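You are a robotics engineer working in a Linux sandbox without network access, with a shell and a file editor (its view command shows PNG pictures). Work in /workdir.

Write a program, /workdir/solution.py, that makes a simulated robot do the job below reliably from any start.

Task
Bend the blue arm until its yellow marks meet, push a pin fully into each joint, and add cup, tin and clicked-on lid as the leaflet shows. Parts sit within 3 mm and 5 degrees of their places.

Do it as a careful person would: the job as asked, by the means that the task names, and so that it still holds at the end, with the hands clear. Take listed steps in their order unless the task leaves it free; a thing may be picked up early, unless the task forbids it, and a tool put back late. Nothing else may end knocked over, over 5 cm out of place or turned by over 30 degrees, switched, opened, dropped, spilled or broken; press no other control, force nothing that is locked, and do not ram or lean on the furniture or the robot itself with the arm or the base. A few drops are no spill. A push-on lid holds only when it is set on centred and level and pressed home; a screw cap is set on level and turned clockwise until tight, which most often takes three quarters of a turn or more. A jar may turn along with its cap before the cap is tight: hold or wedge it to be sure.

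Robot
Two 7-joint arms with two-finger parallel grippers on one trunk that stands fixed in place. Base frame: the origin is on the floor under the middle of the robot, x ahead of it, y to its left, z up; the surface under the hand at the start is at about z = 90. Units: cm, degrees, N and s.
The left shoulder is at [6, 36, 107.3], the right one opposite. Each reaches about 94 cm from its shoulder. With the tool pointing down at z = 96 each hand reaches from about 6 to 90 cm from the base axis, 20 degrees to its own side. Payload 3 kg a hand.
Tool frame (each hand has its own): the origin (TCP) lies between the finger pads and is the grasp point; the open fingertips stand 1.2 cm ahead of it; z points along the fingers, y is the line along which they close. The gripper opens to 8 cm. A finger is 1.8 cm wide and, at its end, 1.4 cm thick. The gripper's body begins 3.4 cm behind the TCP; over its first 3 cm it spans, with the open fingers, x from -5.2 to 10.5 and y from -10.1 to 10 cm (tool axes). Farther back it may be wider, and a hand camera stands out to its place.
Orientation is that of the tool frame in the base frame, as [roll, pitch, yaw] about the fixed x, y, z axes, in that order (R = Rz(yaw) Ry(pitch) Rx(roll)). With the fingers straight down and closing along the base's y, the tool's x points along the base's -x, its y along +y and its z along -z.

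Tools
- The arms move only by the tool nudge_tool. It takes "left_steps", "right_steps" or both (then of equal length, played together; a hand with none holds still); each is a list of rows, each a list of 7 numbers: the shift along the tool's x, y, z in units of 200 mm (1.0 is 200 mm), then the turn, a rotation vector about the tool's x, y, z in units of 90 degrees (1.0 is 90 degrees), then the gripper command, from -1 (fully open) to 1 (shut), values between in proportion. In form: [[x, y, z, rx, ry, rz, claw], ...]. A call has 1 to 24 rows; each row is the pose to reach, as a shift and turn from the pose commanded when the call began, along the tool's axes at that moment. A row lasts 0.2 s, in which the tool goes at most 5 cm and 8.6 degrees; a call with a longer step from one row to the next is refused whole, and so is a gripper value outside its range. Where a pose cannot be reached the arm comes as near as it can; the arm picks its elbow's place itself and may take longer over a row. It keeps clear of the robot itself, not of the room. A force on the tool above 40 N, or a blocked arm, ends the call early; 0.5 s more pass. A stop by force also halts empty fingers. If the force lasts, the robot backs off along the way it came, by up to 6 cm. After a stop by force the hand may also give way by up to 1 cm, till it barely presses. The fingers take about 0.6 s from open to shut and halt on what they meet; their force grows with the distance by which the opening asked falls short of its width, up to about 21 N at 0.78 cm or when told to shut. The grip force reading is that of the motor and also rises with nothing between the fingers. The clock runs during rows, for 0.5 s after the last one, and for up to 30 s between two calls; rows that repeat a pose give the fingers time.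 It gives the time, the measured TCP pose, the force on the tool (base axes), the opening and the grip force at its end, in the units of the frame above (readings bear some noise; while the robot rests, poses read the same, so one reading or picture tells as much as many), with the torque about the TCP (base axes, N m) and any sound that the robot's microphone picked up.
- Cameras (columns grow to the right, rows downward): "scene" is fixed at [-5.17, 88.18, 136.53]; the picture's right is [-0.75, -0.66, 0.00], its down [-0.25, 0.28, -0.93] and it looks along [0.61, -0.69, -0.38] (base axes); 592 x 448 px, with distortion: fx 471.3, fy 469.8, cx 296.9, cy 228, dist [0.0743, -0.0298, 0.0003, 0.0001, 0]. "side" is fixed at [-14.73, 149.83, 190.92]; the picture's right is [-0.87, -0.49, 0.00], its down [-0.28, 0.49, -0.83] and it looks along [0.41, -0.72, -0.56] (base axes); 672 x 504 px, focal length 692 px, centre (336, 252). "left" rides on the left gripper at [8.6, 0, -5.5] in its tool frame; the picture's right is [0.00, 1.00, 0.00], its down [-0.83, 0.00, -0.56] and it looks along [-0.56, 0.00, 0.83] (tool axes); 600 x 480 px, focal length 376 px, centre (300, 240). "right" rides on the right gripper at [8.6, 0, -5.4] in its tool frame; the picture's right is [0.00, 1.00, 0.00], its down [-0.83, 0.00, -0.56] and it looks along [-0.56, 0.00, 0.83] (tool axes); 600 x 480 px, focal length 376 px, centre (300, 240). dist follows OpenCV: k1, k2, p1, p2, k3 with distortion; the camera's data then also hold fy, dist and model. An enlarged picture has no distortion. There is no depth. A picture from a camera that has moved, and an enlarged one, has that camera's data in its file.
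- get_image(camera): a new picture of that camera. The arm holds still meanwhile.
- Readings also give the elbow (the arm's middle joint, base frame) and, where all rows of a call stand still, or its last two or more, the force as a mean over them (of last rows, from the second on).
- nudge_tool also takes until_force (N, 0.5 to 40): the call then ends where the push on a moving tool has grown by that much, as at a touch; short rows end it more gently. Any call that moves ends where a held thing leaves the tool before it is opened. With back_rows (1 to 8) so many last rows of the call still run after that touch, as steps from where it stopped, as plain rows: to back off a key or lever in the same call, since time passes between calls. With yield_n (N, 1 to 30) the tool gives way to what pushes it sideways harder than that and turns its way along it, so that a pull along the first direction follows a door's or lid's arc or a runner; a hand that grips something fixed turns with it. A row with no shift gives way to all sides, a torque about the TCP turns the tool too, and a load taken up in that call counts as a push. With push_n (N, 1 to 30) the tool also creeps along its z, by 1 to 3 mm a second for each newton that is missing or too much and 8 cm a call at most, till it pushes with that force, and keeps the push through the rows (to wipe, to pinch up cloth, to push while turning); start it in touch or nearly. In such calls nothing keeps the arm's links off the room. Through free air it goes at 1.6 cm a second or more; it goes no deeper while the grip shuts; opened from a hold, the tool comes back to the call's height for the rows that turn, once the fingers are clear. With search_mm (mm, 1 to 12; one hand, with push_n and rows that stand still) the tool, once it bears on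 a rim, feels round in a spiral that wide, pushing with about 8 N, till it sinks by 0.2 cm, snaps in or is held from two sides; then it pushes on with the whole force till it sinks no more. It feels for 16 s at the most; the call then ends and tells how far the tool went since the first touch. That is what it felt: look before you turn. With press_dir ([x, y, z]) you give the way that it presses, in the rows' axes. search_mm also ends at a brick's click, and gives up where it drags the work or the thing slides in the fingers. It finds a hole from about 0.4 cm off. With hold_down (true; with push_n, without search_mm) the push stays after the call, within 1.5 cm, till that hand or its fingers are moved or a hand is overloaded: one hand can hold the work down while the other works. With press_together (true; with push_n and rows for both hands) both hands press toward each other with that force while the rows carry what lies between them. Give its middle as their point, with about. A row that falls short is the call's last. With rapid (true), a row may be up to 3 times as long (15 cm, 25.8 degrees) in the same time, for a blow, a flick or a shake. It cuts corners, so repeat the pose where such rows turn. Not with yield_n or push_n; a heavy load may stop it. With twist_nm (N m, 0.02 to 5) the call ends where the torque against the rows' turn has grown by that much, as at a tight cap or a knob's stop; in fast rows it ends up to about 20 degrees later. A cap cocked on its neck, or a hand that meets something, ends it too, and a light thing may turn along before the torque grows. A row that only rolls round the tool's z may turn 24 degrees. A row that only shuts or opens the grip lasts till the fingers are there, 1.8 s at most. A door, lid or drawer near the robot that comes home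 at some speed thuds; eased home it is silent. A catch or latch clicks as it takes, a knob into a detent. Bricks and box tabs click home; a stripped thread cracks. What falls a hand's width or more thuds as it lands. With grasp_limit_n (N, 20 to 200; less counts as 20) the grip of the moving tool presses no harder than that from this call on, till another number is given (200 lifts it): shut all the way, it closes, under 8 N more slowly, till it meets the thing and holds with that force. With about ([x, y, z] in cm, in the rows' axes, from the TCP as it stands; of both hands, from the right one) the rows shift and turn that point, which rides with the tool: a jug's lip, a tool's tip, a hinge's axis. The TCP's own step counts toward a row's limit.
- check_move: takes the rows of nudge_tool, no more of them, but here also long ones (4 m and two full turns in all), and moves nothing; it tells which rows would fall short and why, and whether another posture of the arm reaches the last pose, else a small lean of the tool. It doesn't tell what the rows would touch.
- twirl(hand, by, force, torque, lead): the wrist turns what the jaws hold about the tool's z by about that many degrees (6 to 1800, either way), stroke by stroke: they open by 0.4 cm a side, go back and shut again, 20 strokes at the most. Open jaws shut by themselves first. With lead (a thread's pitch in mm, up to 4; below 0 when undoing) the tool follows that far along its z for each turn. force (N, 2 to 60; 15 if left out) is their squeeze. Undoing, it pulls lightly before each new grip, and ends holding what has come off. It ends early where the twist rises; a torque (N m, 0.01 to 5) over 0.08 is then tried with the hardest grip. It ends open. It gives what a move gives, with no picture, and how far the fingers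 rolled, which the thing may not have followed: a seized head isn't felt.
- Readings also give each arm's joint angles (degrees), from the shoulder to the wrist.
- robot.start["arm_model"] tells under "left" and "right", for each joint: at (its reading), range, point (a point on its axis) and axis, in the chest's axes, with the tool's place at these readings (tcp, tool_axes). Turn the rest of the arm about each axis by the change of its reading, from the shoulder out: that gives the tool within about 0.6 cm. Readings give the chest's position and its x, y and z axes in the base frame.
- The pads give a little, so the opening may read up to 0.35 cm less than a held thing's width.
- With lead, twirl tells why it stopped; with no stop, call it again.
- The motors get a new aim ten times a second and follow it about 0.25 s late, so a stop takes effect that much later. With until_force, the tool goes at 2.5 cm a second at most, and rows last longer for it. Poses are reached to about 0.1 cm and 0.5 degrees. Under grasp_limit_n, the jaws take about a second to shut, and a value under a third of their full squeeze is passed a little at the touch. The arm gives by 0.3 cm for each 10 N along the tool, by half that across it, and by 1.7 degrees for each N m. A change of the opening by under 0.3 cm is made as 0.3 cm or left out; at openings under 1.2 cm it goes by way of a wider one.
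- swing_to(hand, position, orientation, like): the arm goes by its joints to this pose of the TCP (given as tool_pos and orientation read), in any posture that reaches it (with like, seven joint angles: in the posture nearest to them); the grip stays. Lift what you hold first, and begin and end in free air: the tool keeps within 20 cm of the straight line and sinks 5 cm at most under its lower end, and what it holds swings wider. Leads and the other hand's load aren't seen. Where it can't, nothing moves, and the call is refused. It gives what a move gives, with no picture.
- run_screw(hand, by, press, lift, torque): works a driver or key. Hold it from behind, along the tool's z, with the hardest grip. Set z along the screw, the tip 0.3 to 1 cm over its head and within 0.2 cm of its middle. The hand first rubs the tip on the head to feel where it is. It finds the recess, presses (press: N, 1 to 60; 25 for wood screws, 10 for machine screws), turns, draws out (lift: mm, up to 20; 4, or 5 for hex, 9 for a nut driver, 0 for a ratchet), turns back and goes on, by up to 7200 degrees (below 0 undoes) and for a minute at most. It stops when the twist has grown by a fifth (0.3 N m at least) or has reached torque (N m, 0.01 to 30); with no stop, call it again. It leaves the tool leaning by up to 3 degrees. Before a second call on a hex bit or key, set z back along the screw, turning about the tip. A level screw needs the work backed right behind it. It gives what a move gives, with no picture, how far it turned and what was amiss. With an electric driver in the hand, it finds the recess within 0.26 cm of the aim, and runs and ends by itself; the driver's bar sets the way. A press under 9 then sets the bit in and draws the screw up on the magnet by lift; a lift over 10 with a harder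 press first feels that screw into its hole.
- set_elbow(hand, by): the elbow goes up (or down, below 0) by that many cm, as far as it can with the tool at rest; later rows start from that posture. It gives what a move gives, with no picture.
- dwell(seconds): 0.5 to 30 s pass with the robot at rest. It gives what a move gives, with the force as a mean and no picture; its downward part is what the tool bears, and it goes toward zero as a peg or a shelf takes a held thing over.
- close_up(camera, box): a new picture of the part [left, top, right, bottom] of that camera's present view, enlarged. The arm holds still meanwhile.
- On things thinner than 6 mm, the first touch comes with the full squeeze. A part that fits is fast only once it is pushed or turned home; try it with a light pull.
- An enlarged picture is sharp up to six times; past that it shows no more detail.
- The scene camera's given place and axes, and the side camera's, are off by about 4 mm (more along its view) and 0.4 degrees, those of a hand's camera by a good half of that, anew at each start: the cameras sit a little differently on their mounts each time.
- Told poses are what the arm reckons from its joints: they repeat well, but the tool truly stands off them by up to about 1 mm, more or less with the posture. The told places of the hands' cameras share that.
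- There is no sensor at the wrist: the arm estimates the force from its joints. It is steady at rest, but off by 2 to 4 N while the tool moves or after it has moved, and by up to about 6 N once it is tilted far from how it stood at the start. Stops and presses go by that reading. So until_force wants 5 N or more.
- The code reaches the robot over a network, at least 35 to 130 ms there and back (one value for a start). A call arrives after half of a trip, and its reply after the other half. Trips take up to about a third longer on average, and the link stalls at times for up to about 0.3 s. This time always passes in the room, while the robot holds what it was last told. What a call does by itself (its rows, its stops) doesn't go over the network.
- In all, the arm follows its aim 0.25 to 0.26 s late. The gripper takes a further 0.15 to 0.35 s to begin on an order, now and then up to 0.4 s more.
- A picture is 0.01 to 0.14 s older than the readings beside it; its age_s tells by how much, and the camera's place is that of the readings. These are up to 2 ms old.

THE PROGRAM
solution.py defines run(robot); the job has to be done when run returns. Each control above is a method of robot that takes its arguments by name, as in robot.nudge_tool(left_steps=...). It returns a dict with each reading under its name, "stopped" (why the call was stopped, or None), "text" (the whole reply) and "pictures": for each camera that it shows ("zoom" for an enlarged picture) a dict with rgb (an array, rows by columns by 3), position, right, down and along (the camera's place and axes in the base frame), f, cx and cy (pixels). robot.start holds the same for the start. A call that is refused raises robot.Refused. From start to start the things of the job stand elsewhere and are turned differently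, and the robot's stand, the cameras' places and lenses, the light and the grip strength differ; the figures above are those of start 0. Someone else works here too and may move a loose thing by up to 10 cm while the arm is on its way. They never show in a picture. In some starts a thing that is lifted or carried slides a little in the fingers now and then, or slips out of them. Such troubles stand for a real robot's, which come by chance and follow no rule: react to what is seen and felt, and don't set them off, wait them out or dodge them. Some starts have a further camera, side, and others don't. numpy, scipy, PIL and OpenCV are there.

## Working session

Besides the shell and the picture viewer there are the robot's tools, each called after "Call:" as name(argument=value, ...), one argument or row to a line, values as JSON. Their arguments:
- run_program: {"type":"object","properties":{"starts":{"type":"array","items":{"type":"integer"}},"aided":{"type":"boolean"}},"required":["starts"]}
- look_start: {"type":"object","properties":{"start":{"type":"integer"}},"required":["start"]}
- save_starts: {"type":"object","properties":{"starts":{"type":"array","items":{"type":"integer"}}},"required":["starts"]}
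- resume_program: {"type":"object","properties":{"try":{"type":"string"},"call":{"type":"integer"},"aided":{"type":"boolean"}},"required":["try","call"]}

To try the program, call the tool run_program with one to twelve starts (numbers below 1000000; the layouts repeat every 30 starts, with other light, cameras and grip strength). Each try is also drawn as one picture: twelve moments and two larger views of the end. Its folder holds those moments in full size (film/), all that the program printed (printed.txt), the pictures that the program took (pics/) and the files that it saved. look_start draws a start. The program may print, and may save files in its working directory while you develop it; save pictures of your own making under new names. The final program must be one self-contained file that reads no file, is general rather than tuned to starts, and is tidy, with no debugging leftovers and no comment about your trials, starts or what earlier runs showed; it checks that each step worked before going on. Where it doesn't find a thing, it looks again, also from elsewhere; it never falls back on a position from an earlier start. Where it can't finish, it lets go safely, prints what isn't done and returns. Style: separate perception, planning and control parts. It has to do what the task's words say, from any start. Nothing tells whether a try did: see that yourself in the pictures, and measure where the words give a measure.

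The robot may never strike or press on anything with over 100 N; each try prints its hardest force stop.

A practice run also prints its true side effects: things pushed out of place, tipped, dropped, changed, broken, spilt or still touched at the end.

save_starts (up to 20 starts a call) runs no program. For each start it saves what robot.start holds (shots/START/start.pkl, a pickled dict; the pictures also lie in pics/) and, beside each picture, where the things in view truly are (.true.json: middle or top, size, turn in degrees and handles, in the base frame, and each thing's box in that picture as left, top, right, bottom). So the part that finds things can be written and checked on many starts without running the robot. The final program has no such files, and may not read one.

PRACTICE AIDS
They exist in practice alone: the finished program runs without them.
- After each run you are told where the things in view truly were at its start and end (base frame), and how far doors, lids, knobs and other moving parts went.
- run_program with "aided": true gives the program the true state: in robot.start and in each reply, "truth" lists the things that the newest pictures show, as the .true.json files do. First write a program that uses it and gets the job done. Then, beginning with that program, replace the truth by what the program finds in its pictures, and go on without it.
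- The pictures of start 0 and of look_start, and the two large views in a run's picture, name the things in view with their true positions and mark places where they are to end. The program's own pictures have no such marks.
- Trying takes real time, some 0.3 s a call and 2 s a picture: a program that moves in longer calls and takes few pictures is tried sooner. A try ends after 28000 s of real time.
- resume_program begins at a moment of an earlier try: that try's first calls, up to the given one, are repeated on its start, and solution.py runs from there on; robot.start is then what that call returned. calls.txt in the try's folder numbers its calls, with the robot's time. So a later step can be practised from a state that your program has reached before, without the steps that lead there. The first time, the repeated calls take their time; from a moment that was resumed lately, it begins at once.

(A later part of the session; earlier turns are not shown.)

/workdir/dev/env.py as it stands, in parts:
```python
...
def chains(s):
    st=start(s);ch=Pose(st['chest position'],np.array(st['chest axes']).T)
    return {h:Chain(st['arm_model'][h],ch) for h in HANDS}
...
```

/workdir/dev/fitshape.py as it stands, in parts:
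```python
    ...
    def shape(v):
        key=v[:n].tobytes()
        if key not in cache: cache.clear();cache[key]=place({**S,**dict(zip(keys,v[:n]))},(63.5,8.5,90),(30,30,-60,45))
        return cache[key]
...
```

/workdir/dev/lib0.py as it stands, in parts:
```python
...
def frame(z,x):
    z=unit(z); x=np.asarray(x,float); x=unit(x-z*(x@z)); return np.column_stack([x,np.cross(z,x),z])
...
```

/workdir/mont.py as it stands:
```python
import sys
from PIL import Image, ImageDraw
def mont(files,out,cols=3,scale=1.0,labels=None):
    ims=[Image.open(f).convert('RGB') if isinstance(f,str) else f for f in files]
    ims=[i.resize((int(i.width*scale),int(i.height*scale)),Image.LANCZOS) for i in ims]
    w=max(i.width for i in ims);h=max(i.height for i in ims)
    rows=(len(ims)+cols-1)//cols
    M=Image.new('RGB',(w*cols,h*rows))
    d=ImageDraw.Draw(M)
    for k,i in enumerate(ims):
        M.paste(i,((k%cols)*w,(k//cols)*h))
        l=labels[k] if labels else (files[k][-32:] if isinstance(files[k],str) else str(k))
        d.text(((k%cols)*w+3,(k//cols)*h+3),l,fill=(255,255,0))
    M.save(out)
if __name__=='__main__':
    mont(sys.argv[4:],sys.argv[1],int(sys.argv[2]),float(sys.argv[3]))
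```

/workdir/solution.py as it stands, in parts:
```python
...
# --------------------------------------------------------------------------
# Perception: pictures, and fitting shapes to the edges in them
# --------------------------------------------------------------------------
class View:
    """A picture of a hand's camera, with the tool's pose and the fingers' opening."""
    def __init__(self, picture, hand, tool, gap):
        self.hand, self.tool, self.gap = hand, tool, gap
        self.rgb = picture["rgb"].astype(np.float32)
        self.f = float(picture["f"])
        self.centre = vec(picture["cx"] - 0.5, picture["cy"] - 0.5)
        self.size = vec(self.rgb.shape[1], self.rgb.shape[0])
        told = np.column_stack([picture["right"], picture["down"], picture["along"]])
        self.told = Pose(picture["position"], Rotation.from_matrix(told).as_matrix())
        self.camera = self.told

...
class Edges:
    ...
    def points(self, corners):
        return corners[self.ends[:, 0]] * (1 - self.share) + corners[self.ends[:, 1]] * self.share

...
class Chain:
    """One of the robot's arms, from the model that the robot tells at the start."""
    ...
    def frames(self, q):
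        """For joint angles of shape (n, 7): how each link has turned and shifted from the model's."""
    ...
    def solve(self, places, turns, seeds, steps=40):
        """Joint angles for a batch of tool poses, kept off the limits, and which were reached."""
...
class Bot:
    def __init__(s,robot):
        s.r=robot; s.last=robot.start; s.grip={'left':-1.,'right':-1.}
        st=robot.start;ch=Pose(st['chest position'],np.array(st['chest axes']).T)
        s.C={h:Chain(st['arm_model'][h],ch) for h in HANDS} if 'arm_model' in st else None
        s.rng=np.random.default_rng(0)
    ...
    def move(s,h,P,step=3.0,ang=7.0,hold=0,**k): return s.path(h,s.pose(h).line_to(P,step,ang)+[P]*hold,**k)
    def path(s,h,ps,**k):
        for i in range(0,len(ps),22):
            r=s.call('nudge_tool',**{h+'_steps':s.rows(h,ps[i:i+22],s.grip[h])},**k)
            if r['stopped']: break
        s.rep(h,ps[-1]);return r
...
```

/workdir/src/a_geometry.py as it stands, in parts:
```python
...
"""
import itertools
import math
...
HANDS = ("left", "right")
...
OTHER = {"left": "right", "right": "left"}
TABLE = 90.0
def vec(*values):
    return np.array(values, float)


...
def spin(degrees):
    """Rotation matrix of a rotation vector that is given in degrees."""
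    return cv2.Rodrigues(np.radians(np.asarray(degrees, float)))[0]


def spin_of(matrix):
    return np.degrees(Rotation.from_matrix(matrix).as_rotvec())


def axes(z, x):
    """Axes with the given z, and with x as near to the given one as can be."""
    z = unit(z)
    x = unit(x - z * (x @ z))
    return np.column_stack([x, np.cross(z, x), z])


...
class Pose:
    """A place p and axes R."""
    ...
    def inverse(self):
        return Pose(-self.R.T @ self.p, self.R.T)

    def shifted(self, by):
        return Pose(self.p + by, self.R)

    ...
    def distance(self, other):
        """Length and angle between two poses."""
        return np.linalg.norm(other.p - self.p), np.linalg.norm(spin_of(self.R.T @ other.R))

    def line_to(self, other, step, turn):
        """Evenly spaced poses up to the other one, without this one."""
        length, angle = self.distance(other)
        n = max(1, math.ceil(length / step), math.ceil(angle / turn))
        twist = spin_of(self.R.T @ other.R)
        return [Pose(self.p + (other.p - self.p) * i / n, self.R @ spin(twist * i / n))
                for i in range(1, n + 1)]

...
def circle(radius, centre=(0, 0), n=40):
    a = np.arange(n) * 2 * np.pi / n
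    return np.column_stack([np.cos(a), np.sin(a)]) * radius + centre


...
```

```bash
cd /workdir; grep -v TRUTH runs/008_start1/printed.txt | cut -c1-200; grep TRUTH runs/008_start1/printed.txt | sed -e "s/('cking pin', \[66.*'haker lid', \[62.9, -25.0, 91.7\], 0),//" | cut -c1-200; ls runs/008_start1/pics; python3 mont.py /tmp/m.png 3 0.7 runs/008_start1/pics/*right.png runs/008_start1/pics/*zoom.png
```

```text
 left t 92.2 at [ 42.     7.99 122.11] err [0.02 0.   0.08] 0.1 F [-4.3, -0.9, -1.1] T [-0.09, -0.27, 0.26] gap 2.98 0.1 q [72.4, -41.6, -37.2, 139.9, 15.0, 46.8, -60.9]
like [ 30.7 -33.8 -26.2 121.  -14.2  90.    8.5] 30.0
swing left t 94.7 at [ 45.    40.02 125.02] err [0.   0.02 0.02] 0.28 F [0.2, -0.3, -1.2] T [-0.12, -0.14, -0.1] gap 2.98 0.2 q [30.4, -33.8, -26.1, 121.0, -14.0, 90.0, 8.5]
 right t 96.0 at [ 42.06  -0.37 118.34] err [0.06 0.03 0.04] 0.14 F [0.7, -1.5, 2.3] T [-0.24, -0.11, 0.11] gap 1.49 24.8 q [128.8, 63.1, -124.1, 132.5, 92.6, 102.0, -96.9]
 right t 100.2 at [ 50.37   3.51 118.26] err [ 0.02 -0.01 -0.05] 0.43 F [-0.9, 0.4, 0.8] T [-0.17, 0.03, -0.18] gap 1.49 25.2 q [125.7, 71.6, -88.8, 110.6, 139.6, -18.4, -20.6]
 right t 102.1 at [ 55.32   3.48 118.3 ] err [-0.03 -0.04 -0.01] 0.36 F [-1.2, 1.2, 0.6] T [-0.22, 0.09, -0.29] gap 1.49 25.1 q [118.0, 72.0, -87.7, 105.6, 137.8, -15.0, -18.7]
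 right t 104.3 at [ 56.83   3.58 118.25] err [-0.02  0.06 -0.06] 0.35 F [-0.4, 1.2, 0.9] T [-0.12, 0.29, -0.32] gap 1.49 25.4 q [115.3, 73.3, -87.5, 103.6, 137.6, -14.2, -17.5]
 right t 105.5 at [ 57.34   3.54 118.37] err [-0.01  0.02  0.06] 0.3 F [-2.2, 0.1, -2.3] T [-0.11, 0.19, -0.23] gap 1.49 25.2 q [114.4, 72.0, -86.8, 102.7, 136.8, -14.7, -18.0]
 right t 106.8 at [ 57.86   3.52 118.34] err [ 0.01 -0.    0.03] 0.23 F [-1.6, 0.7, -0.7] T [-0.05, 0.12, -0.12] gap 1.49 25.2 q [113.6, 72.4, -86.9, 102.2, 136.8, -14.2, -17.6]
 right t 108.0 at [ 58.39   3.44 118.29] err [ 0.04 -0.08 -0.02] 0.47 F [-0.6, 0.3, -1.5] T [-0.13, 0.01, -0.17] gap 1.49 25.3 q [112.5, 72.7, -86.5, 101.2, 136.5, -14.8, -17.4]
 right t 109.2 at [ 58.7    3.48 118.29] err [-0.15 -0.04 -0.02] 0.21 F [-2.5, -1.2, -0.5] T [-0.15, 0.06, -0.23] gap 1.49 25.3 q [112.0, 72.4, -86.3, 100.8, 136.4, -14.5, -17.3]
 right t 110.6 at [ 59.45   3.51 118.27] err [ 0.1  -0.01 -0.04] 0.25 F [-2.9, -2.6, -2.3] T [-0.11, 0.08, -0.17] gap 1.49 25.3 q [110.8, 72.9, -86.3, 99.9, 136.2, -13.9, -16.9]
 right t 111.7 at [ 59.54   3.52 118.29] err [-0.11 -0.   -0.02] 0.39 F [-5.8, -2.2, -2.5] T [-0.12, 0.06, -0.28] gap 1.49 24.9 q [110.4, 71.8, -85.6, 99.4, 135.9, -14.6, -17.2]
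 right t 112.9 at [ 59.84   3.59 118.28] err [-0.01  0.07 -0.03] 0.26 F [-5.6, -2.5, -5.2] T [-0.15, 0.09, -0.22] gap 1.49 25.1 q [110.2, 72.7, -86.1, 99.4, 135.9, -13.7, -16.8]
 right t 113.9 at [ 59.89   3.59 118.3 ] err [-0.16  0.07 -0.01] 0.45 F [-9.5, -2.5, -4.9] T [-0.13, 0.11, -0.13] gap 1.49 24.6 q [110.1, 72.9, -86.2, 99.4, 135.9, -13.3, -16.7]
 right t 115.1 at [ 60.26   3.45 118.31] err [ 0.01 -0.07 -0.  ] 0.52 F [-11.1, -3.3, -5.3] T [-0.13, 0.1, -0.1] gap 1.51 24.9 q [109.2, 73.3, -85.9, 98.5, 135.9, -14.1, -16.2]
 right t 116.3 at [ 60.39   3.45 118.33] err [-0.06 -0.07  0.02] 0.28 F [-10.7, -5.0, -4.6] T [-0.1, -0.03, 0.01] gap 1.51 25.0 q [109.3, 72.9, -86.0, 98.7, 135.7, -13.4, -16.3]
 right t 119.0 at [ 60.39   3.45 118.33] err [0. 0. 0.] 0.32 F [0.4, -0.4, 0.6] T [-0.05, 0.05, -0.05] gap 3.02 0.1 q [109.4, 73.4, -86.3, 99.0, 135.9, -13.0, -15.9]
 right t 120.3 at [ 54.72   3.54 118.44] err [0.33 0.13 0.13] 0.77 F [0.1, 2.0, 0.2] T [-0.18, 0.08, -0.38] gap 3.02 0.1 q [118.8, 71.2, -87.1, 106.4, 134.7, -16.2, -16.1]
TRUTH 0.5 [('cking pin', [59.2, 3.5, 118.3], 90),  ('upper arm', -0.5, ''), ('e forearm', 0.5, ''), ('lue wrist', -0.4, ''), ('ue turret', 0.1, ''), ('in holder', [60.0, 31.0, 92.0], 0)]
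TRUTH 1.0 [('cking pin', [59.7, 3.5, 118.4], 88),  ('e forearm', 0.4, ''), ('upper arm', -0.5, ''), ('lue wrist', -0.4, ''), ('ue turret', 0.1, ''), ('in holder', [60.0, 31.0, 92.0], 0)]
TRUTH 1.5 [('cking pin', [60.2, 3.4, 118.4], 88),  ('e forearm', 0.4, ''), ('upper arm', -0.5, ''), ('lue wrist', -0.3, ''), ('ue turret', 0.1, ''), ('in holder', [60.0, 31.0, 92.0], 0)]
TRUTH 2.0 [('cking pin', [60.7, 3.4, 118.3], 89),  ('e forearm', 0.4, ''), ('upper arm', -0.3, ''), ('lue wrist', -0.3, ''), ('ue turret', 0.1, ''), ('in holder', [60.0, 31.0, 92.0], 0)]
TRUTH 2.5 [('cking pin', [61.1, 3.4, 118.3], 89),  ('e forearm', 0.4, ''), ('upper arm', -0.3, ''), ('lue wrist', -0.2, ''), ('ue turret', 0.1, ''), ('in holder', [60.0, 31.0, 92.0], 0)]
TRUTH 3.0 [('cking pin', [61.8, 3.4, 118.3], 89),  ('e forearm', 0.4, ''), ('upper arm', -0.3, ''), ('lue wrist', -0.2, ''), ('ue turret', 0.2, ''), ('in holder', [60.0, 31.0, 92.0], 0)]
TRUTH 3.3 [('cking pin', [61.9, 3.4, 118.3], 89),  ('e forearm', 0.4, ''), ('upper arm', -0.3, ''), ('lue wrist', -0.2, ''), ('ue turret', 0.2, ''), ('in holder', [60.0, 31.0, 92.0], 0)]
TRUTH 3.5 [('cking pin', [62.2, 3.5, 118.3], 89),  ('e forearm', 0.4, ''), ('upper arm', -0.4, ''), ('lue wrist', -0.1, ''), ('ue turret', 0.3, ''), ('in holder', [60.0, 31.0, 92.0], 0)]
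TRUTH 3.7 [('cking pin', [62.3, 3.5, 118.3], 89),  ('e forearm', 0.4, ''), ('upper arm', -0.6, ''), ('lue wrist', -0.1, ''), ('ue turret', 1.0, ''), ('in holder', [60.0, 31.0, 92.0], 0)]
TRUTH 3.9 [('cking pin', [62.6, 3.5, 118.4], 89),  ('e forearm', 0.4, ''), ('upper arm', -0.7, ''), ('lue wrist', -0.1, ''), ('ue turret', 4.8, ''), ('in holder', [60.0, 31.0, 92.0], 0)]
TRUTH 4.1 [('cking pin', [62.7, 3.5, 118.4], 89),  ('e forearm', 0.4, ''), ('upper arm', -0.9, ''), ('lue wrist', -0.1, ''), ('ue turret', 5.9, ''), ('in holder', [60.0, 31.0, 92.0], 0)]
TRUTH  [('cking pin', [62.7, 3.5, 118.3], 91),  ('upper arm', -0.9, ''), ('e forearm', 0.4, ''), ('lue wrist', -0.1, ''), ('ue turret', 6.0, ''), ('in holder', [60.0, 31.0, 92.0], 0)]
095_scene.json
095_scene.png
103_right.json
103_right.png
104_zoom.json
104_zoom.png
106_scene.json
106_scene.png
108_scene.json
108_scene.png
110_scene.json
110_scene.png
112_scene.json
112_scene.png
114_scene.json
114_scene.png
116_scene.json
116_scene.png
118_scene.json
118_scene.png
120_scene.json
120_scene.png
122_scene.json
122_scene.png
124_scene.json
124_scene.png
126_scene.json
126_scene.png
127_right.json
127_right.png
128_zoom.json
128_zoom.png
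131_right.json
131_right.png
132_zoom.json
132_zoom.png
133_scene.json
133_scene.png
```

View /tmp/m.png

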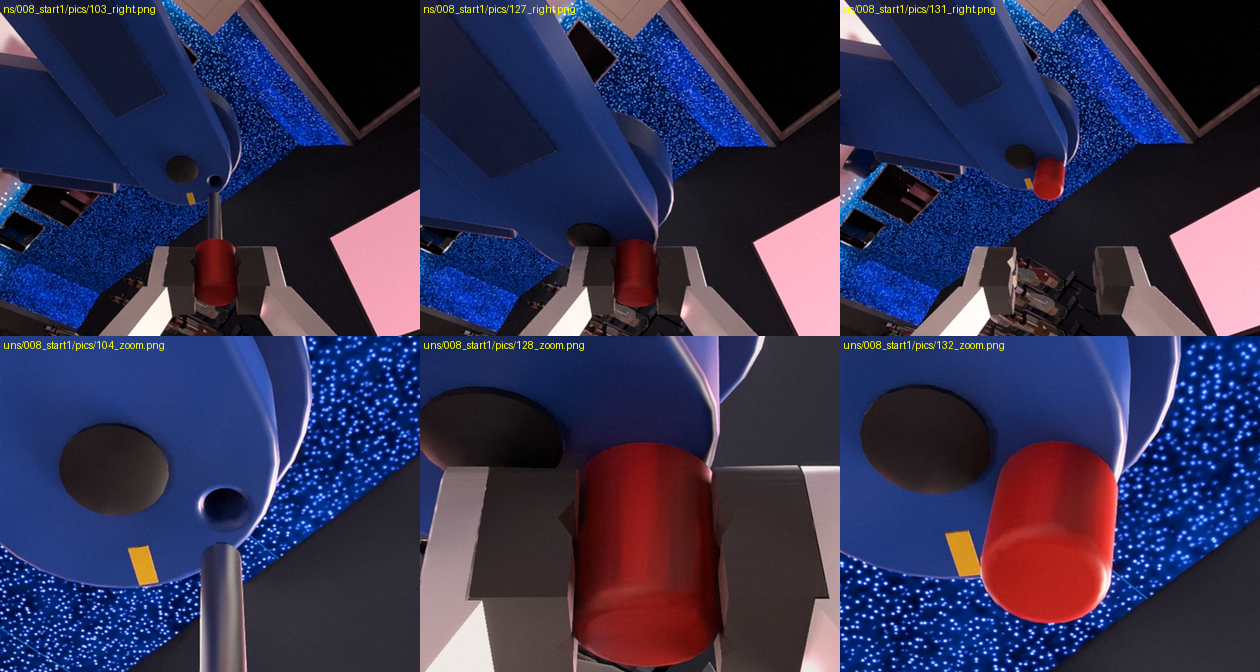

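```bash
cd /workdir; cat > src/g_motion.py <<'E'


# --------------------------------------------------------------------------
# Planning: keeping clear of things
# --------------------------------------------------------------------------

# The room that fingers, gripper and arm must keep, and what all of them keep more in a swing.
FINGER_ROOM, GRIPPER_ROOM, ARM_ROOM, SWING_ROOM = 0.12, 0.4, 1.2, 2.0
JOINT_ROOM = 6.0


def balls(xs, ys, zs, radius):
    return np.array([(x, y, z, radius) for x in xs for y in ys for z in zs], float)


GRIPPER = np.vstack([
    balls((-1.55, 1.55), np.linspace(-9.7, 9.7, 15), (-3.9,), 0.5),
    balls((0,), np.linspace(-8.2, 8.2, 8), (-6.0, -8.6), 2.15),
    balls((-4.8, -3.3), (-1.25, 1.25), (-4.9, -6.35, -7.8), 0.45),
    [(x, y, -12.0, 1.3) for x, y in circle(3.2, n=10)],
    [(0, 0, -9.0, 3.3), (0, 0, -14.5, 4.5), (8.9, 0, -6.6, 2.1), (6.0, 0, -8.0, 0.9), (4.2, 0, -8.8, 0.9),
     (-2, 4, -12.8, 2.4), (-4, 2, -12.8, 2.4), (-4, 6, -12.5, 2.0), (-6, 4, -12.5, 2.0)],
]) + (0, 0, 0, GRIPPER_ROOM)


def finger_balls(gap):
    """Points on both fingers, with the room that they need as radius."""
    sections = ((1.2, 0.9, (0, 0.7, 1.4)), (0.25, 0.9, (0, 1.4)), (-0.7, 0.9, (0, 1.4)),
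                (-1.6, 1.0, (0.6, 2.0)), (-2.4, 1.05, (1.0, 2.6)), (-3.4, 1.05, (2.6,)))
    return np.vstack([balls((-half, 0, half) if z > 1 else (-half, half),
                            [side * (gap / 2 + y) for y in ys for side in (1, -1)], (z,), FINGER_ROOM)
                      for z, half, ys in sections])


def carried(spheres, places, turns):
    """Spheres of shape (m, 4) or (n, m, 4), put into each of n frames."""
    centres = spheres[..., :3] @ turns.transpose(0, 2, 1) + places[:, None]
    return np.concatenate([centres, np.broadcast_to(spheres[..., 3:], centres.shape[:2] + (1,))], -1)


def clearance(spheres, obstacles, reach=4.0):
    """For each row of spheres, the least distance from the obstacles, up to reach."""
    centres, radii = spheres[..., :3].reshape(-1, 3), spheres[..., 3].reshape(-1)
    x, y, z = np.ascontiguousarray(centres.T)
    pad = radii + reach
    least = np.full(len(centres), reach)
    for solid, pose in obstacles:
        corners = pose(solid.corners)
        low, high = corners.min(0), corners.max(0)
        near = np.flatnonzero((z - pad < high[2]) & (y - pad < high[1]) & (y + pad > low[1])
                              & (x - pad < high[0]) & (x + pad > low[0]))
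        if len(near):
            apart = solid.clearance((centres[near] - pose.p) @ pose.R) - radii[near]
            least[near] = np.minimum(least[near], apart)
    return least.reshape(spheres.shape[:-1]).min(-1)


def above(spheres, height):
    return (spheres[..., 2] - spheres[..., 3]).min(-1) - height


def apart(a, b):
    """The least distance between two sets of spheres, row by row."""
    between = np.linalg.norm(a[..., :, None, :3] - b[..., None, :, :3], axis=-1)
    return (between - a[..., :, None, 3] - b[..., None, :, 3]).min((-1, -2))


class Body:
    """Spheres that cover one of the robot's arms."""

    def __init__(self, chain):
        self.chain = chain
        shoulder, upper, elbow, wrist = chain.points[1:5]
        ahead = chain.axes[4] * np.sign(chain.axes[4] @ (wrist - elbow))
        side, tool = chain.axes[5], chain.home
        motor = tool(Z * -20.7)
        near = [(0, shoulder - 12 * Z, 7), (0, shoulder - 24 * Z, 9), (1, shoulder - 6 * chain.axes[1], 7),
                (1, shoulder + 6 * chain.axes[1], 7)]
        near += [(2, shoulder + (upper - shoulder) * share, 6.5) for share in (0.3, 0.55, 0.8)]
        middle = [(2, elbow + chain.axes[3] * out, 6.3) for out in (-5, 5)]
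        middle += [(4, wrist - ahead * back + side * out, radius)
                   for back, out, radius in ((30, 0, 6.2), (22, 1.5, 6.0), (15, 6, 4.3))]
        far = [(4, wrist - 8 * ahead + 8.5 * side, 4.0), (4, wrist + 7.5 * side, 5.5), (4, wrist + 3 * side, 5.4),
               (5, wrist - side, 4.8), (5, (wrist + motor) / 2, 4.8), (5, motor - 3.5 * tool.z, 5.0),
               (5, motor + tool.z, 4.8)]
        hand = [(6, tool(centre), radius) for centre, radius in (
            ((0, 0, -1), 4.5), ((0, -7, -7), 4.5), ((0, 7, -7), 4.5), ((-1, 0, -8), 5), ((8.5, 0, -7), 2.6),
            ((-4.5, 4.5, -12.5), 3.2))]
        parts = near + middle + far + hand
        self.links = np.array([link for link, _, _ in parts])
        self.spheres = np.array([(*centre, radius) for _, centre, radius in parts])
        self.near, self.middle, self.far = np.cumsum([len(near), len(middle), len(far)])

    def at(self, q):
        """The spheres, the tool's places and the tool's axes for joint angles of shape (n, 7)."""
        R, p = self.chain.frames(q)
        spheres = np.tile(self.spheres, (len(q), 1, 1))
        spheres[..., :3] = np.einsum("nmab,mb->nma", R[:, self.links], self.spheres[:, :3]) + p[:, self.links]
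        return spheres, p[:, 6] + R[:, 6] @ self.chain.home.p, R[:, 6] @ self.chain.home.R


class Step:
    """One pose of a way, with the fingers' gap, the load, and what is to be kept clear of there.

    The gripper and the arm keep clear of the obstacles and of the touched solids, the fingers of
    the obstacles only. The load's spheres are given in the tool's frame.
    """

    def __init__(self, pose, gap, obstacles, touched=(), load=None, room=0.0):
        self.pose, self.gap, self.load, self.room = pose, gap, load, room
        self.obstacles, self.touched = obstacles, touched


class Way:
    """Steps for a hand to go through in straight lines. The first and last lie in free air."""

    def __init__(self, steps, cost, choice=None, group=None):
        self.steps, self.cost, self.choice, self.group = steps, cost, choice, group
        self.hand = self.joints = None

    @property
    def poses(self):
        return [step.pose for step in self.steps]


class Planner:
    """Chooses among ways, and finds postures and swings for them."""

    def __init__(self, start):
        chest = Pose(start["chest position"], np.array(start["chest axes"], float).T)
        self.chains = {hand: Chain(start["arm_model"][hand], chest) for hand in HANDS}
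        self.bodies = {hand: Body(self.chains[hand]) for hand in HANDS}
        self.stands = np.array([(*picture["position"], 8.0) for name, picture in start["pictures"].items()
                                if name not in HANDS]).reshape(-1, 4)
        self.floor = TABLE
        self.random = np.random.default_rng(0)

    def hand_slack(self, steps):
        """For steps among the same obstacles: the room to spare, and that from the table."""
        places = np.array([step.pose.p for step in steps])
        turns = np.array([step.pose.R for step in steps])
        outlines = {gap: finger_balls(gap) for gap in {step.gap for step in steps}}
        fingers = np.array([outlines[step.gap] for step in steps])
        if steps[0].load is not None:
            fingers = np.concatenate([fingers, [step.load for step in steps]], 1)
        fingers, gripper = carried(fingers, places, turns), carried(GRIPPER, places, turns)
        first = steps[0]
        slack = np.minimum(clearance(fingers, first.obstacles),
                           clearance(gripper, list(first.obstacles) + list(first.touched)))
        slack = np.minimum(slack, above(gripper, self.floor))
        return slack - first.room, above(fingers, self.floor) - first.room

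    def arm_slack(self, hand, q, postures, obstacles):
        """The room that the arm's links have to spare from the things, the table and the robot."""
        body = self.bodies[hand]
        spheres = body.at(q)[0]
        links = spheres[:, body.near:body.far]
        other = np.vstack([self.bodies[OTHER[hand]].at(postures[OTHER[hand]][None])[0][0], self.stands])
        return np.min([clearance(links, obstacles, 6.0) - ARM_ROOM, above(links, self.floor) - ARM_ROOM,
                       links[..., 0].min(1) + 14, apart(spheres[:, body.near:], other) - 3,
                       apart(spheres[:, body.middle:], spheres[:, :body.near]) - 1,
                       apart(spheres[:, body.far:], spheres[:, body.near:body.middle]) + 1], 0)

    def clear_ways(self, ways):
        """The ways on which the hand touches nothing, made dearer the closer they pass."""
        least = np.full(len(ways), 1.5)
        left = np.arange(len(ways))
        for k in np.argsort([step.room for step in ways[0].steps], kind="stable") if ways else ():
            if len(left):
                slack, height = self.hand_slack([ways[i].steps[k] for i in left])
                least[left] = np.minimum(least[left], slack)
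                left = left[(slack > 0) & (height > 0)]
        for i in left:
            ways[i].cost += 1.5 * (1.5 - least[i]) ** 2
        return [ways[i] for i in left]

    def track(self, hand, ways, q, postures):
        """What it costs the arm to go through each way from its posture q; inf where it cannot."""
        chain = self.chains[hand]
        room, slack = chain.room(q), np.full(len(q), 4.0)
        for k, step in enumerate(ways[0].steps):
            live = np.flatnonzero((room > JOINT_ROOM) & (slack > 0))
            if len(live):
                poses = [ways[i].steps[k].pose for i in live]
                q[live], reached = chain.solve(np.array([pose.p for pose in poses]),
                                               np.array([pose.R for pose in poses]), q[live], 4)
                room[live] = np.minimum(room[live], np.where(reached, chain.room(q[live]), 0))
                solids = list(step.obstacles) + list(step.touched)
                slack[live] = np.minimum(slack[live], self.arm_slack(hand, q[live], postures, solids) - step.room)
        cost = 3 * np.maximum(0, 1 - room / 30) ** 2 + 2 * (1 - slack / 4) ** 2
        return np.where((room > JOINT_ROOM) & (slack > 0), cost, np.inf)

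    def reachable(self, hand, ways, postures, keep=10, seeds=8):
        """Copies of the cheapest clear ways of each group that a hand can take, with a posture for each."""
        chain, now = self.chains[hand], postures[hand]
        groups = {}
        for way in sorted(ways, key=lambda way: way.cost):
            groups.setdefault(way.group, []).append(way)
        tried = [way for group in groups.values() for way in group[:keep] for _ in range(seeds)]
        if not tried:
            return []
        q = chain.at + self.random.normal(size=(len(tried), 7)) * (40, 20, 40, 20, 60, 30, 0)
        q[:, 6] = self.random.uniform(chain.low[6], chain.high[6], len(q))
        q[::seeds] = now
        q, reached = chain.solve(np.array([way.steps[0].pose.p for way in tried]),
                                 np.array([way.steps[0].pose.R for way in tried]),
                                 np.clip(q, chain.low + 5, chain.high - 5), 30)
        costs = self.track(hand, tried, q.copy(), postures) + 0.004 * np.linalg.norm(q - now, axis=1)
        costs = np.where(reached, costs, np.inf).reshape(-1, seeds)
        found = []
        for row, best in enumerate(costs.argmin(1)):
            if np.isfinite(costs[row, best]):
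                way = copy.copy(tried[row * seeds])
                way.hand, way.joints, way.cost = hand, q[row * seeds + best], way.cost + costs[row, best]
                found.append(way)
        return sorted(found, key=lambda way: way.cost)

    def still_open(self, hand, way, postures):
        """Whether a way can be taken from the posture that the arm has now."""
        for step in way.steps:
            step.room = 0.0
        return bool(self.clear_ways([way])) and np.isfinite(
            self.track(hand, [way], postures[hand][None].copy(), postures)[0])

    def swing_slack(self, hand, q, postures, step):
        _, places, turns = self.bodies[hand].at(q)
        outline = [GRIPPER, finger_balls(step.gap)] + ([] if step.load is None else [step.load])
        spheres = carried(np.vstack(outline), places, turns)
        return np.min([clearance(spheres, step.obstacles), above(spheres, self.floor),
                       self.arm_slack(hand, q, postures, step.obstacles)], 0)

    def route(self, hand, goal, postures, step):
        """Postures that lead to the goal by straight joint moves through free air, or None."""
        chain, start = self.chains[hand], postures[hand]
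        ends = self.swing_slack(hand, np.array([start, goal]), postures, step)

        def free(a, b):
            q = np.linspace(a, b, 2 + int(np.abs(b - a).max() / 2.5))
            wanted = np.min([np.full(len(q), SWING_ROOM + 1.0)] + [
                slack - 0.4 + 0.04 * np.abs(q - end).max(1) for slack, end in zip(ends, (start, goal))], 0)
            return (self.swing_slack(hand, q, postures, step) > wanted).all()

        trees = [[[start]], [[goal]]]
        paths = [[start, goal]] if free(start, goal) else []
        for attempt in range(0 if paths else 500):
            if len(paths) >= 4 or (paths and attempt > 80):
                break
            centre = start + (goal - start) * self.random.uniform()
            via = np.clip(centre + self.random.normal(size=7) * min(45, 12 + 0.4 * attempt),
                          chain.low + 10, chain.high - 10)
            if self.swing_slack(hand, via[None], postures, step)[0] > SWING_ROOM + 1.0:
                nearest = [min(tree, key=lambda path: np.linalg.norm(path[-1] - via)) for tree in trees]
                joined = [free(path[-1], via) for path in nearest]
                if all(joined):
                    paths.append(nearest[0] + [via] + nearest[1][::-1])
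                elif any(joined):
                    trees[joined.index(True)].append(nearest[joined.index(True)] + [via])
        if not paths:
            return None
        path = min(paths, key=lambda path: np.linalg.norm(np.diff(path, axis=0), axis=1).sum())
        hops, i = [], 0
        while i < len(path) - 1:
            j = next(j for j in range(len(path) - 1, i, -1) if j == i + 1 or free(path[i], path[j]))
            hops, i = hops + self.hops(hand, path[i], path[j]), j
        return hops

    def hops(self, hand, a, b):
        """A joint move cut into pieces in which the tool neither strays nor sinks much."""
        places = self.bodies[hand].at(np.linspace(a, b, 13))[1]
        strays = np.linalg.norm(places - np.linspace(places[0], places[-1], 13), axis=1).max()
        sinks = min(places[0, 2], places[-1, 2]) - places[:, 2].min()
        if strays < 13 and sinks < 3:
            return [b]
        return self.hops(hand, a, (a + b) / 2) + self.hops(hand, (a + b) / 2, b)
E
sed -i 's/^import itertools/import copy\nimport itertools/' src/a_geometry.py
cat > src/j_control.py <<'E'


# --------------------------------------------------------------------------
# Control: the robot's hands and cameras
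# --------------------------------------------------------------------------


class Setback(Exception):
    """A step did not work out and is to be tried afresh."""


def euler_of(R):
    pitch = math.atan2(-R[2, 0], math.hypot(R[0, 0], R[1, 0]))
    yaw = math.atan2(R[1, 0], R[0, 0])
    rest = (spin(Z * math.degrees(yaw)) @ spin(Y * math.degrees(pitch))).T @ R
    return [math.degrees(angle) for angle in (math.atan2(rest[2, 1], rest[2, 2]), pitch, yaw)]


class Hand:
    """One arm with its gripper and camera; the readings are shared with the other one."""

    def __init__(self, robot, name, readings):
        self.robot, self.name, self.readings = robot, name, readings
        self.aim = self.pose
        self.opening = self.gap

    def reading(self, what):
        return np.array(self.readings[f"{self.name}_{what}"], float)

    @property
    def pose(self):
        turn = Rotation.from_euler("xyz", self.reading("orientation"), degrees=True)
        return Pose(self.reading("tool_pos"), turn.as_matrix())

    @property
    def joints(self):
        return self.reading("joint angles")

    @property
    def gap(self):
        return float(self.reading("finger_gap"))

    @property
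    def force(self):
        return self.reading("force")

    def call(self, control, **arguments):
        try:
            reply = getattr(self.robot, control)(**arguments)
        except self.robot.Refused as refusal:
            raise Setback(f"{control} was refused: {refusal}") from None
        self.readings.update(reply)
        return reply

    def follow(self, poses, **guard):
        """Go through closely spaced poses. Tells whether a force or a block ended that early."""
        for first in range(0, len(poses), 24):
            some = poses[first:first + 24]
            moves = [self.aim.inverse() @ pose for pose in some]
            claw = min(1.0, max(-1.0, 1 - self.opening / 4))
            rows = [[*map(float, move.p / 20), *map(float, spin_of(move.R) / 90), claw] for move in moves]
            reply = self.call("nudge_tool", **{f"{self.name}_steps": rows}, **guard)
            self.aim = some[-1]
            if reply["stopped"]:
                self.aim = self.pose
                return True
        return False

    def go(self, *poses, pace=2.5, **guard):
        """Go through the poses in straight lines, pace cm a row, and come to rest."""
        rows = []
        for pose in poses:
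            rows += (rows[-1] if rows else self.aim).line_to(pose, pace, min(7.0, 4 * pace))
        return self.follow(rows + rows[-1:], **guard)

    def set_gap(self, gap):
        self.opening = gap
        self.follow([self.aim] * 3)

    def swing(self, pose, joints):
        reply = self.call("swing_to", hand=self.name, position=pose.p.tolist(), orientation=euler_of(pose.R),
                          like=joints.tolist())
        self.aim = self.pose if reply["stopped"] else pose
        if reply["stopped"]:
            raise Setback(f"a swing was stopped: {reply['stopped']}")

    def picture(self, box=None):
        if box is None:
            shot = self.call("get_image", camera=self.name)["pictures"][self.name]
        else:
            shot = self.call("close_up", camera=self.name, box=[float(edge) for edge in box])["pictures"]["zoom"]
        return View(shot, self.name, self.pose, self.gap)
E
cat > dev/e6.py <<'E'
def run(robot):
    rd=dict(robot.start);H={h:Hand(robot,h,rd) for h in HANDS}
    h=H['right']
    def rep(tag,P): print(tag,rd['t'],(h.pose.p-P.p).round(3),round(h.pose.distance(P)[1],2),h.force,rd['stopped'])
    P=h.pose.shifted(Z*12);h.follow(h.aim.line_to(P,4,8));rep('fast',P)
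    for i in range(3): h.follow([P]);rep('zero',P)
    for i in range(6):
        P=P.shifted(vec(-3,-3*(-1)**i,1));h.follow(h.aim.line_to(P,4.5,8));rep('fast',P)
    h.follow([P]);rep('zero',P)
    h.call('dwell',seconds=1);rep('dwell',P)
    for d in (0.1,0.1,0.1,-0.1,-0.1,-0.2,0.3):
        P=P.shifted(Y*d);h.go(P);rep('small',P)
    r=robot.get_image(camera='right');print(r.keys(),{k:v for k,v in r['pictures']['right'].items() if k!='rgb'},r['text'])
    P=Pose((35,-30,110),np.diag([-1.,1,-1]));h.swing(P,h.joints);rep('swing',P)
    h.follow([P]);rep('zero',P)
    h.follow([P]);rep('zero',P)
    h.set_gap(0);rep('shut',P);print(h.gap)
    P=Pose((35,-30,93),P.R);h.go(P);rep('down',P)
    P=Pose((35,-30,90.5),P.R);h.go(P,pace=0.3,until_force=8);rep('touch',P);print(rd['text'])
    for i in range(2): h.call('nudge_tool',right_steps=[[0,0,0,0,0,0,1]]*2);rep('zero',P)
    h.call('nudge_tool',right_steps=[[0,0,-0.1,0,0,0,1]]*3);rep('up2',P)
E
cat src/*.py dev/e6.py > solution.py
```

```text
(no output)
```

Call:
run_program(
  starts=[1],
  aided=true,
)

```text
start 1: the program ran to its end; ended at 36 s after 29 calls; force stops 1, the hardest at 40 N; side effects: none; picture: runs/009_start1/film.png
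truly, at the start (base frame, cm): red locking pin middle [49.3, 34.1, 90.8], turned -120.0 degrees; red locking pin middle [66.8, 23.2, 90.8], turned 108.0 degrees; red locking pin middle [45.9, 44.4, 90.8], turned 107.0 degrees; red locking pin middle [57.0, 49.9, 90.8], turned -131.0 degrees; small shaker tin middle [50.2, -27.0, 93.5], turned 150.0 degrees; small orange cup middle [58.2, -44.5, 92.6], turned -43.0 degrees; small shaker lid middle [62.9, -25.0, 91.7], turned 82.0 degrees; blue forearm middle [74.1, -7.6, 108.7], turned to -60.0 degrees (shut -90.0, open 15.0); blue wrist middle [75.9, -15.6, 105.1], turned to 45.0 degrees (shut -45.0, open 75.0); blue upper arm middle [65.6, 2.4, 105.8], turned to 30.0 degrees (shut -30.0, open 45.0); pin holder middle [60.0, 31.0, 92.0], turned -90.0 degrees; blue turret middle [64.0, 8.8, 96.9], turned to 30.0 degrees (shut -45.0, open 60.0); leaflet middle [87.7, 25.7, 103.3], turned -83.0 degrees
truly, at the end (base frame, cm): red locking pin middle [49.3, 34.1, 90.8], turned -120.0 degrees; red locking pin middle [66.8, 23.2, 90.8], turned 108.0 degrees; red locking pin middle [45.9, 44.4, 90.8], turned 107.0 degrees; red locking pin middle [57.0, 49.9, 90.8], turned -131.0 degrees; small shaker tin middle [50.2, -27.0, 93.5], turned 150.0 degrees; small orange cup middle [58.2, -44.5, 92.6], turned -43.0 degrees; small shaker lid middle [62.9, -25.0, 91.7], turned 82.0 degrees; pin holder middle [60.0, 31.0, 92.0], turned -90.0 degrees; blue upper arm middle [65.6, 2.4, 105.8], turned to 30.0 degrees (shut -30.0, open 45.0); blue turret middle [64.0, 8.8, 96.9], turned to 30.0 degrees (shut -45.0, open 60.0); leaflet middle [87.7, 25.7, 103.3], turned -83.0 degrees; blue forearm middle [74.1, -7.6, 108.7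], turned to -60.0 degrees (shut -90.0, open 15.0)
truly, parts that move: blue forearm turns from -90 (shut) to 15 (open) degrees: -60 at the start, -60 to -60 on the way, -60 at the end; blue wrist turns from -45 (shut) to 75 (open) degrees: 45 at the start, 45 to 45 on the way, 45 at the end; blue upper arm turns from -30 (shut) to 45 (open) degrees: 30 at the start, 30 to 30 on the way, 30 at the end; blue turret turns from -45 (shut) to 60 (open) degrees: 30 at the start, 30 to 30 on the way, 30 at the end
.6  0.8] None
fast 11.1 [ 0.06  0.03 -0.05] 0.0 [-0.8  0.1  0.3] None
zero 11.9 [ 0.06  0.02 -0.06] 0.0 [-0.8  0.   0.4] None
dwell 13.6 [ 0.06  0.02 -0.06] 0.0 [-0.8  0.   0.4] None
small 14.6 [ 0.   -0.02 -0.03] 0.0 [-0.5  0.1  0.5] None
small 15.7 [ 0.06 -0.03 -0.07] 0.0 [-0.6  0.3  0.4] None
small 16.7 [ 0.04  0.01 -0.05] 0.0 [-0.4  0.7  0.5] None
small 17.8 [-0.02 -0.01 -0.04] 0.0 [-0.1  0.7  0.6] None
small 19.6 [-0.09  0.03 -0.03] 0.1 [-0.3  0.9  0.7] None
small 20.7 [-0.05  0.06 -0.04] 0.0 [-0.6  1.   1.1] None
small 21.7 [-0.07  0.05 -0.02] 0.0 [0.2 0.5 0.9] None
dict_keys(['stopped', 'text', 'taken', 'truth', 'pictures']) {'position': array([ 26.78, -18.03, 140.4 ]), 'right': array([-0.0017,  1.    ,  0.0016]), 'down': array([8.278e-01, 4.000e-04, 5.610e-01]), 'along': array([ 0.561 ,  0.0022, -0.8278]), 'f': 376.0, 'cx': 300.0, 'cy': 240.0, 'age_s': 0.048} taken
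swing 24.0 [-0.01  0.03  0.  ] 0.28 [-0.1 -1.3  1.5] None
zero 24.9 [-0.03  0.04  0.  ] 0.22 [ 0.  -1.1  1.6] None
zero 25.7 [-0.03  0.04 -0.01] 0.22 [ 0.  -1.1  1.7] None
shut 27.8 [-0.02  0.04 -0.01] 0.22 [-0.1 -1.1  1.7] None
0.0
down 30.1 [-0.06  0.02  0.03] 0.0 [ 0.9 -0.9 -0.2] None
touch 32.3 [0.02 0.06 0.71] 0.0 [ 1.4 -1.   1.3] stopped in row 8 (right hand): the force on the tool passed its limit at 40 N (the readings are from after the stop); the commanded pose is now the measured one
t: 32.3
left_tool_pos: [54.69, 28.61, 122.09]
left_orientation: [-180.0, 0.0, -180.0]
left_force: [1.0, -0.2, -2.0]
left_ft_torque: [-0.22, 0.1, 0.05]
left_finger_gap: 8.0
left_grip_force: 0.2
left_joint angles: [5.7, -12.4, 2.6, 110.3, 0.6, 82.1, 8.1]
left_elbow: [7.2, 35.52, 139.89]
right_tool_pos: [35.02, -29.94, 91.21]
right_orientation: [180.0, 0.0, 180.0]
right_force: [1.4, -1.0, 1.3]
right_ft_torque: [0.07, 0.1, 0.08]
right_finger_gap: 0.42
right_grip_force: 0.1
right_joint angles: [-28.2, -38.2, 51.5, 171.1, 44.1, 44.2, -18.2]
right_elbow: [-4.58, -23.01, 135.3]
right joints allow a turn about the tool's z of: [150.0, -260.0]
chest position: [0.01, -0.02, 107.3]
chest axes: [[1.0, 0.0, -0.0001], [0.0, 1.0, 0.0], [0.0001, 0.0, 1.0]]
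stops so far: 1, the hardest at 40 N
stopped in row 8 (right hand): the force on the tool passed its limit at 40 N (the readings are from after the stop); the commanded pose is now the measured one
zero 33.4 [-0.01  0.06  0.71] 0.1 [ 1.4 -1.3  0.9] None
zero 34.4 [-0.01  0.06  0.71] 0.1 [ 1.4 -1.3  0.8] None
up2 35.6 [-0.04  0.04  2.73] 0.1 [ 1.5 -1.2 -0.3] None
```

```bash
cd /workdir; cat $(ls -d runs/* | tail -1)/printed.txt | cut -c1-600
```

```text
fast 1.4 [-0.09 -0.05  0.04] 0.22 [ 0.  -1.1  0.1] None
zero 2.2 [-0.07 -0.03 -0.03] 0.0 [ 0.1 -0.9  0.2] None
zero 3.1 [-0.07 -0.03 -0.03] 0.0 [ 0.  -0.9  0.2] None
zero 3.9 [-0.07 -0.03 -0.03] 0.0 [ 0.  -0.9  0.4] None
fast 4.9 [-0.05  0.03  0.02] 0.14 [-0.5  0.1  0.5] None
fast 5.8 [-0.06  0.    0.  ] 0.24 [-0.1 -0.8  0.5] None
fast 7.4 [ 0.05  0.11 -0.04] 0.0 [-0.2  0.3  0.2] None
fast 8.4 [ 0.01  0.11 -0.07] 0.14 [ 1.6 -0.9  0. ] None
fast 9.4 [ 0.    0.07 -0.04] 0.14 [-1.   0.6  0.8] None
fast 11.1 [ 0.06  0.03 -0.05] 0.0 [-0.8  0.1  0.3] None
zero 11.9 [ 0.06  0.02 -0.06] 0.0 [-0.8  0.   0.4] None
dwell 13.6 [ 0.06  0.02 -0.06] 0.0 [-0.8  0.   0.4] None
small 14.6 [ 0.   -0.02 -0.03] 0.0 [-0.5  0.1  0.5] None
small 15.7 [ 0.06 -0.03 -0.07] 0.0 [-0.6  0.3  0.4] None
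small 16.7 [ 0.04  0.01 -0.05] 0.0 [-0.4  0.7  0.5] None
small 17.8 [-0.02 -0.01 -0.04] 0.0 [-0.1  0.7  0.6] None
small 19.6 [-0.09  0.03 -0.03] 0.1 [-0.3  0.9  0.7] None
small 20.7 [-0.05  0.06 -0.04] 0.0 [-0.6  1.   1.1] None
small 21.7 [-0.07  0.05 -0.02] 0.0 [0.2 0.5 0.9] None
dict_keys(['stopped', 'text', 'taken', 'truth', 'pictures']) {'position': array([ 26.78, -18.03, 140.4 ]), 'right': array([-0.0017,  1.    ,  0.0016]), 'down': array([8.278e-01, 4.000e-04, 5.610e-01]), 'along': array([ 0.561 ,  0.0022, -0.8278]), 'f': 376.0, 'cx': 300.0, 'cy': 240.0, 'age_s': 0.048} taken
swing 24.0 [-0.01  0.03  0.  ] 0.28 [-0.1 -1.3  1.5] None
zero 24.9 [-0.03  0.04  0.  ] 0.22 [ 0.  -1.1  1.6] None
zero 25.7 [-0.03  0.04 -0.01] 0.22 [ 0.  -1.1  1.7] None
shut 27.8 [-0.02  0.04 -0.01] 0.22 [-0.1 -1.1  1.7] None
0.0
down 30.1 [-0.06  0.02  0.03] 0.0 [ 0.9 -0.9 -0.2] None
touch 32.3 [0.02 0.06 0.71] 0.0 [ 1.4 -1.   1.3] stopped in row 8 (right hand): the force on the tool passed its limit at 40 N (the readings are from after the stop); the commanded pose is now the measured one
t: 32.3
left_tool_pos: [54.69, 28.61, 122.09]
left_orientation: [-180.0, 0.0, -180.0]
left_force: [1.0, -0.2, -2.0]
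left_ft_torque: [-0.22, 0.1, 0.05]
left_finger_gap: 8.0
left_grip_force: 0.2
left_joint angles: [5.7, -12.4, 2.6, 110.3, 0.6, 82.1, 8.1]
left_elbow: [7.2, 35.52, 139.89]
right_tool_pos: [35.02, -29.94, 91.21]
right_orientation: [180.0, 0.0, 180.0]
right_force: [1.4, -1.0, 1.3]
right_ft_torque: [0.07, 0.1, 0.08]
right_finger_gap: 0.42
right_grip_force: 0.1
right_joint angles: [-28.2, -38.2, 51.5, 171.1, 44.1, 44.2, -18.2]
right_elbow: [-4.58, -23.01, 135.3]
right joints allow a turn about the tool's z of: [150.0, -260.0]
chest position: [0.01, -0.02, 107.3]
chest axes: [[1.0, 0.0, -0.0001], [0.0, 1.0, 0.0], [0.0001, 0.0, 1.0]]
stops so far: 1, the hardest at 40 N
stopped in row 8 (right hand): the force on the tool passed its limit at 40 N (the readings are from after the stop); the commanded pose is now the measured one
zero 33.4 [-0.01  0.06  0.71] 0.1 [ 1.4 -1.3  0.9] None
zero 34.4 [-0.01  0.06  0.71] 0.1 [ 1.4 -1.3  0.8] None
up2 35.6 [-0.04  0.04  2.73] 0.1 [ 1.5 -1.2 -0.3] None
```

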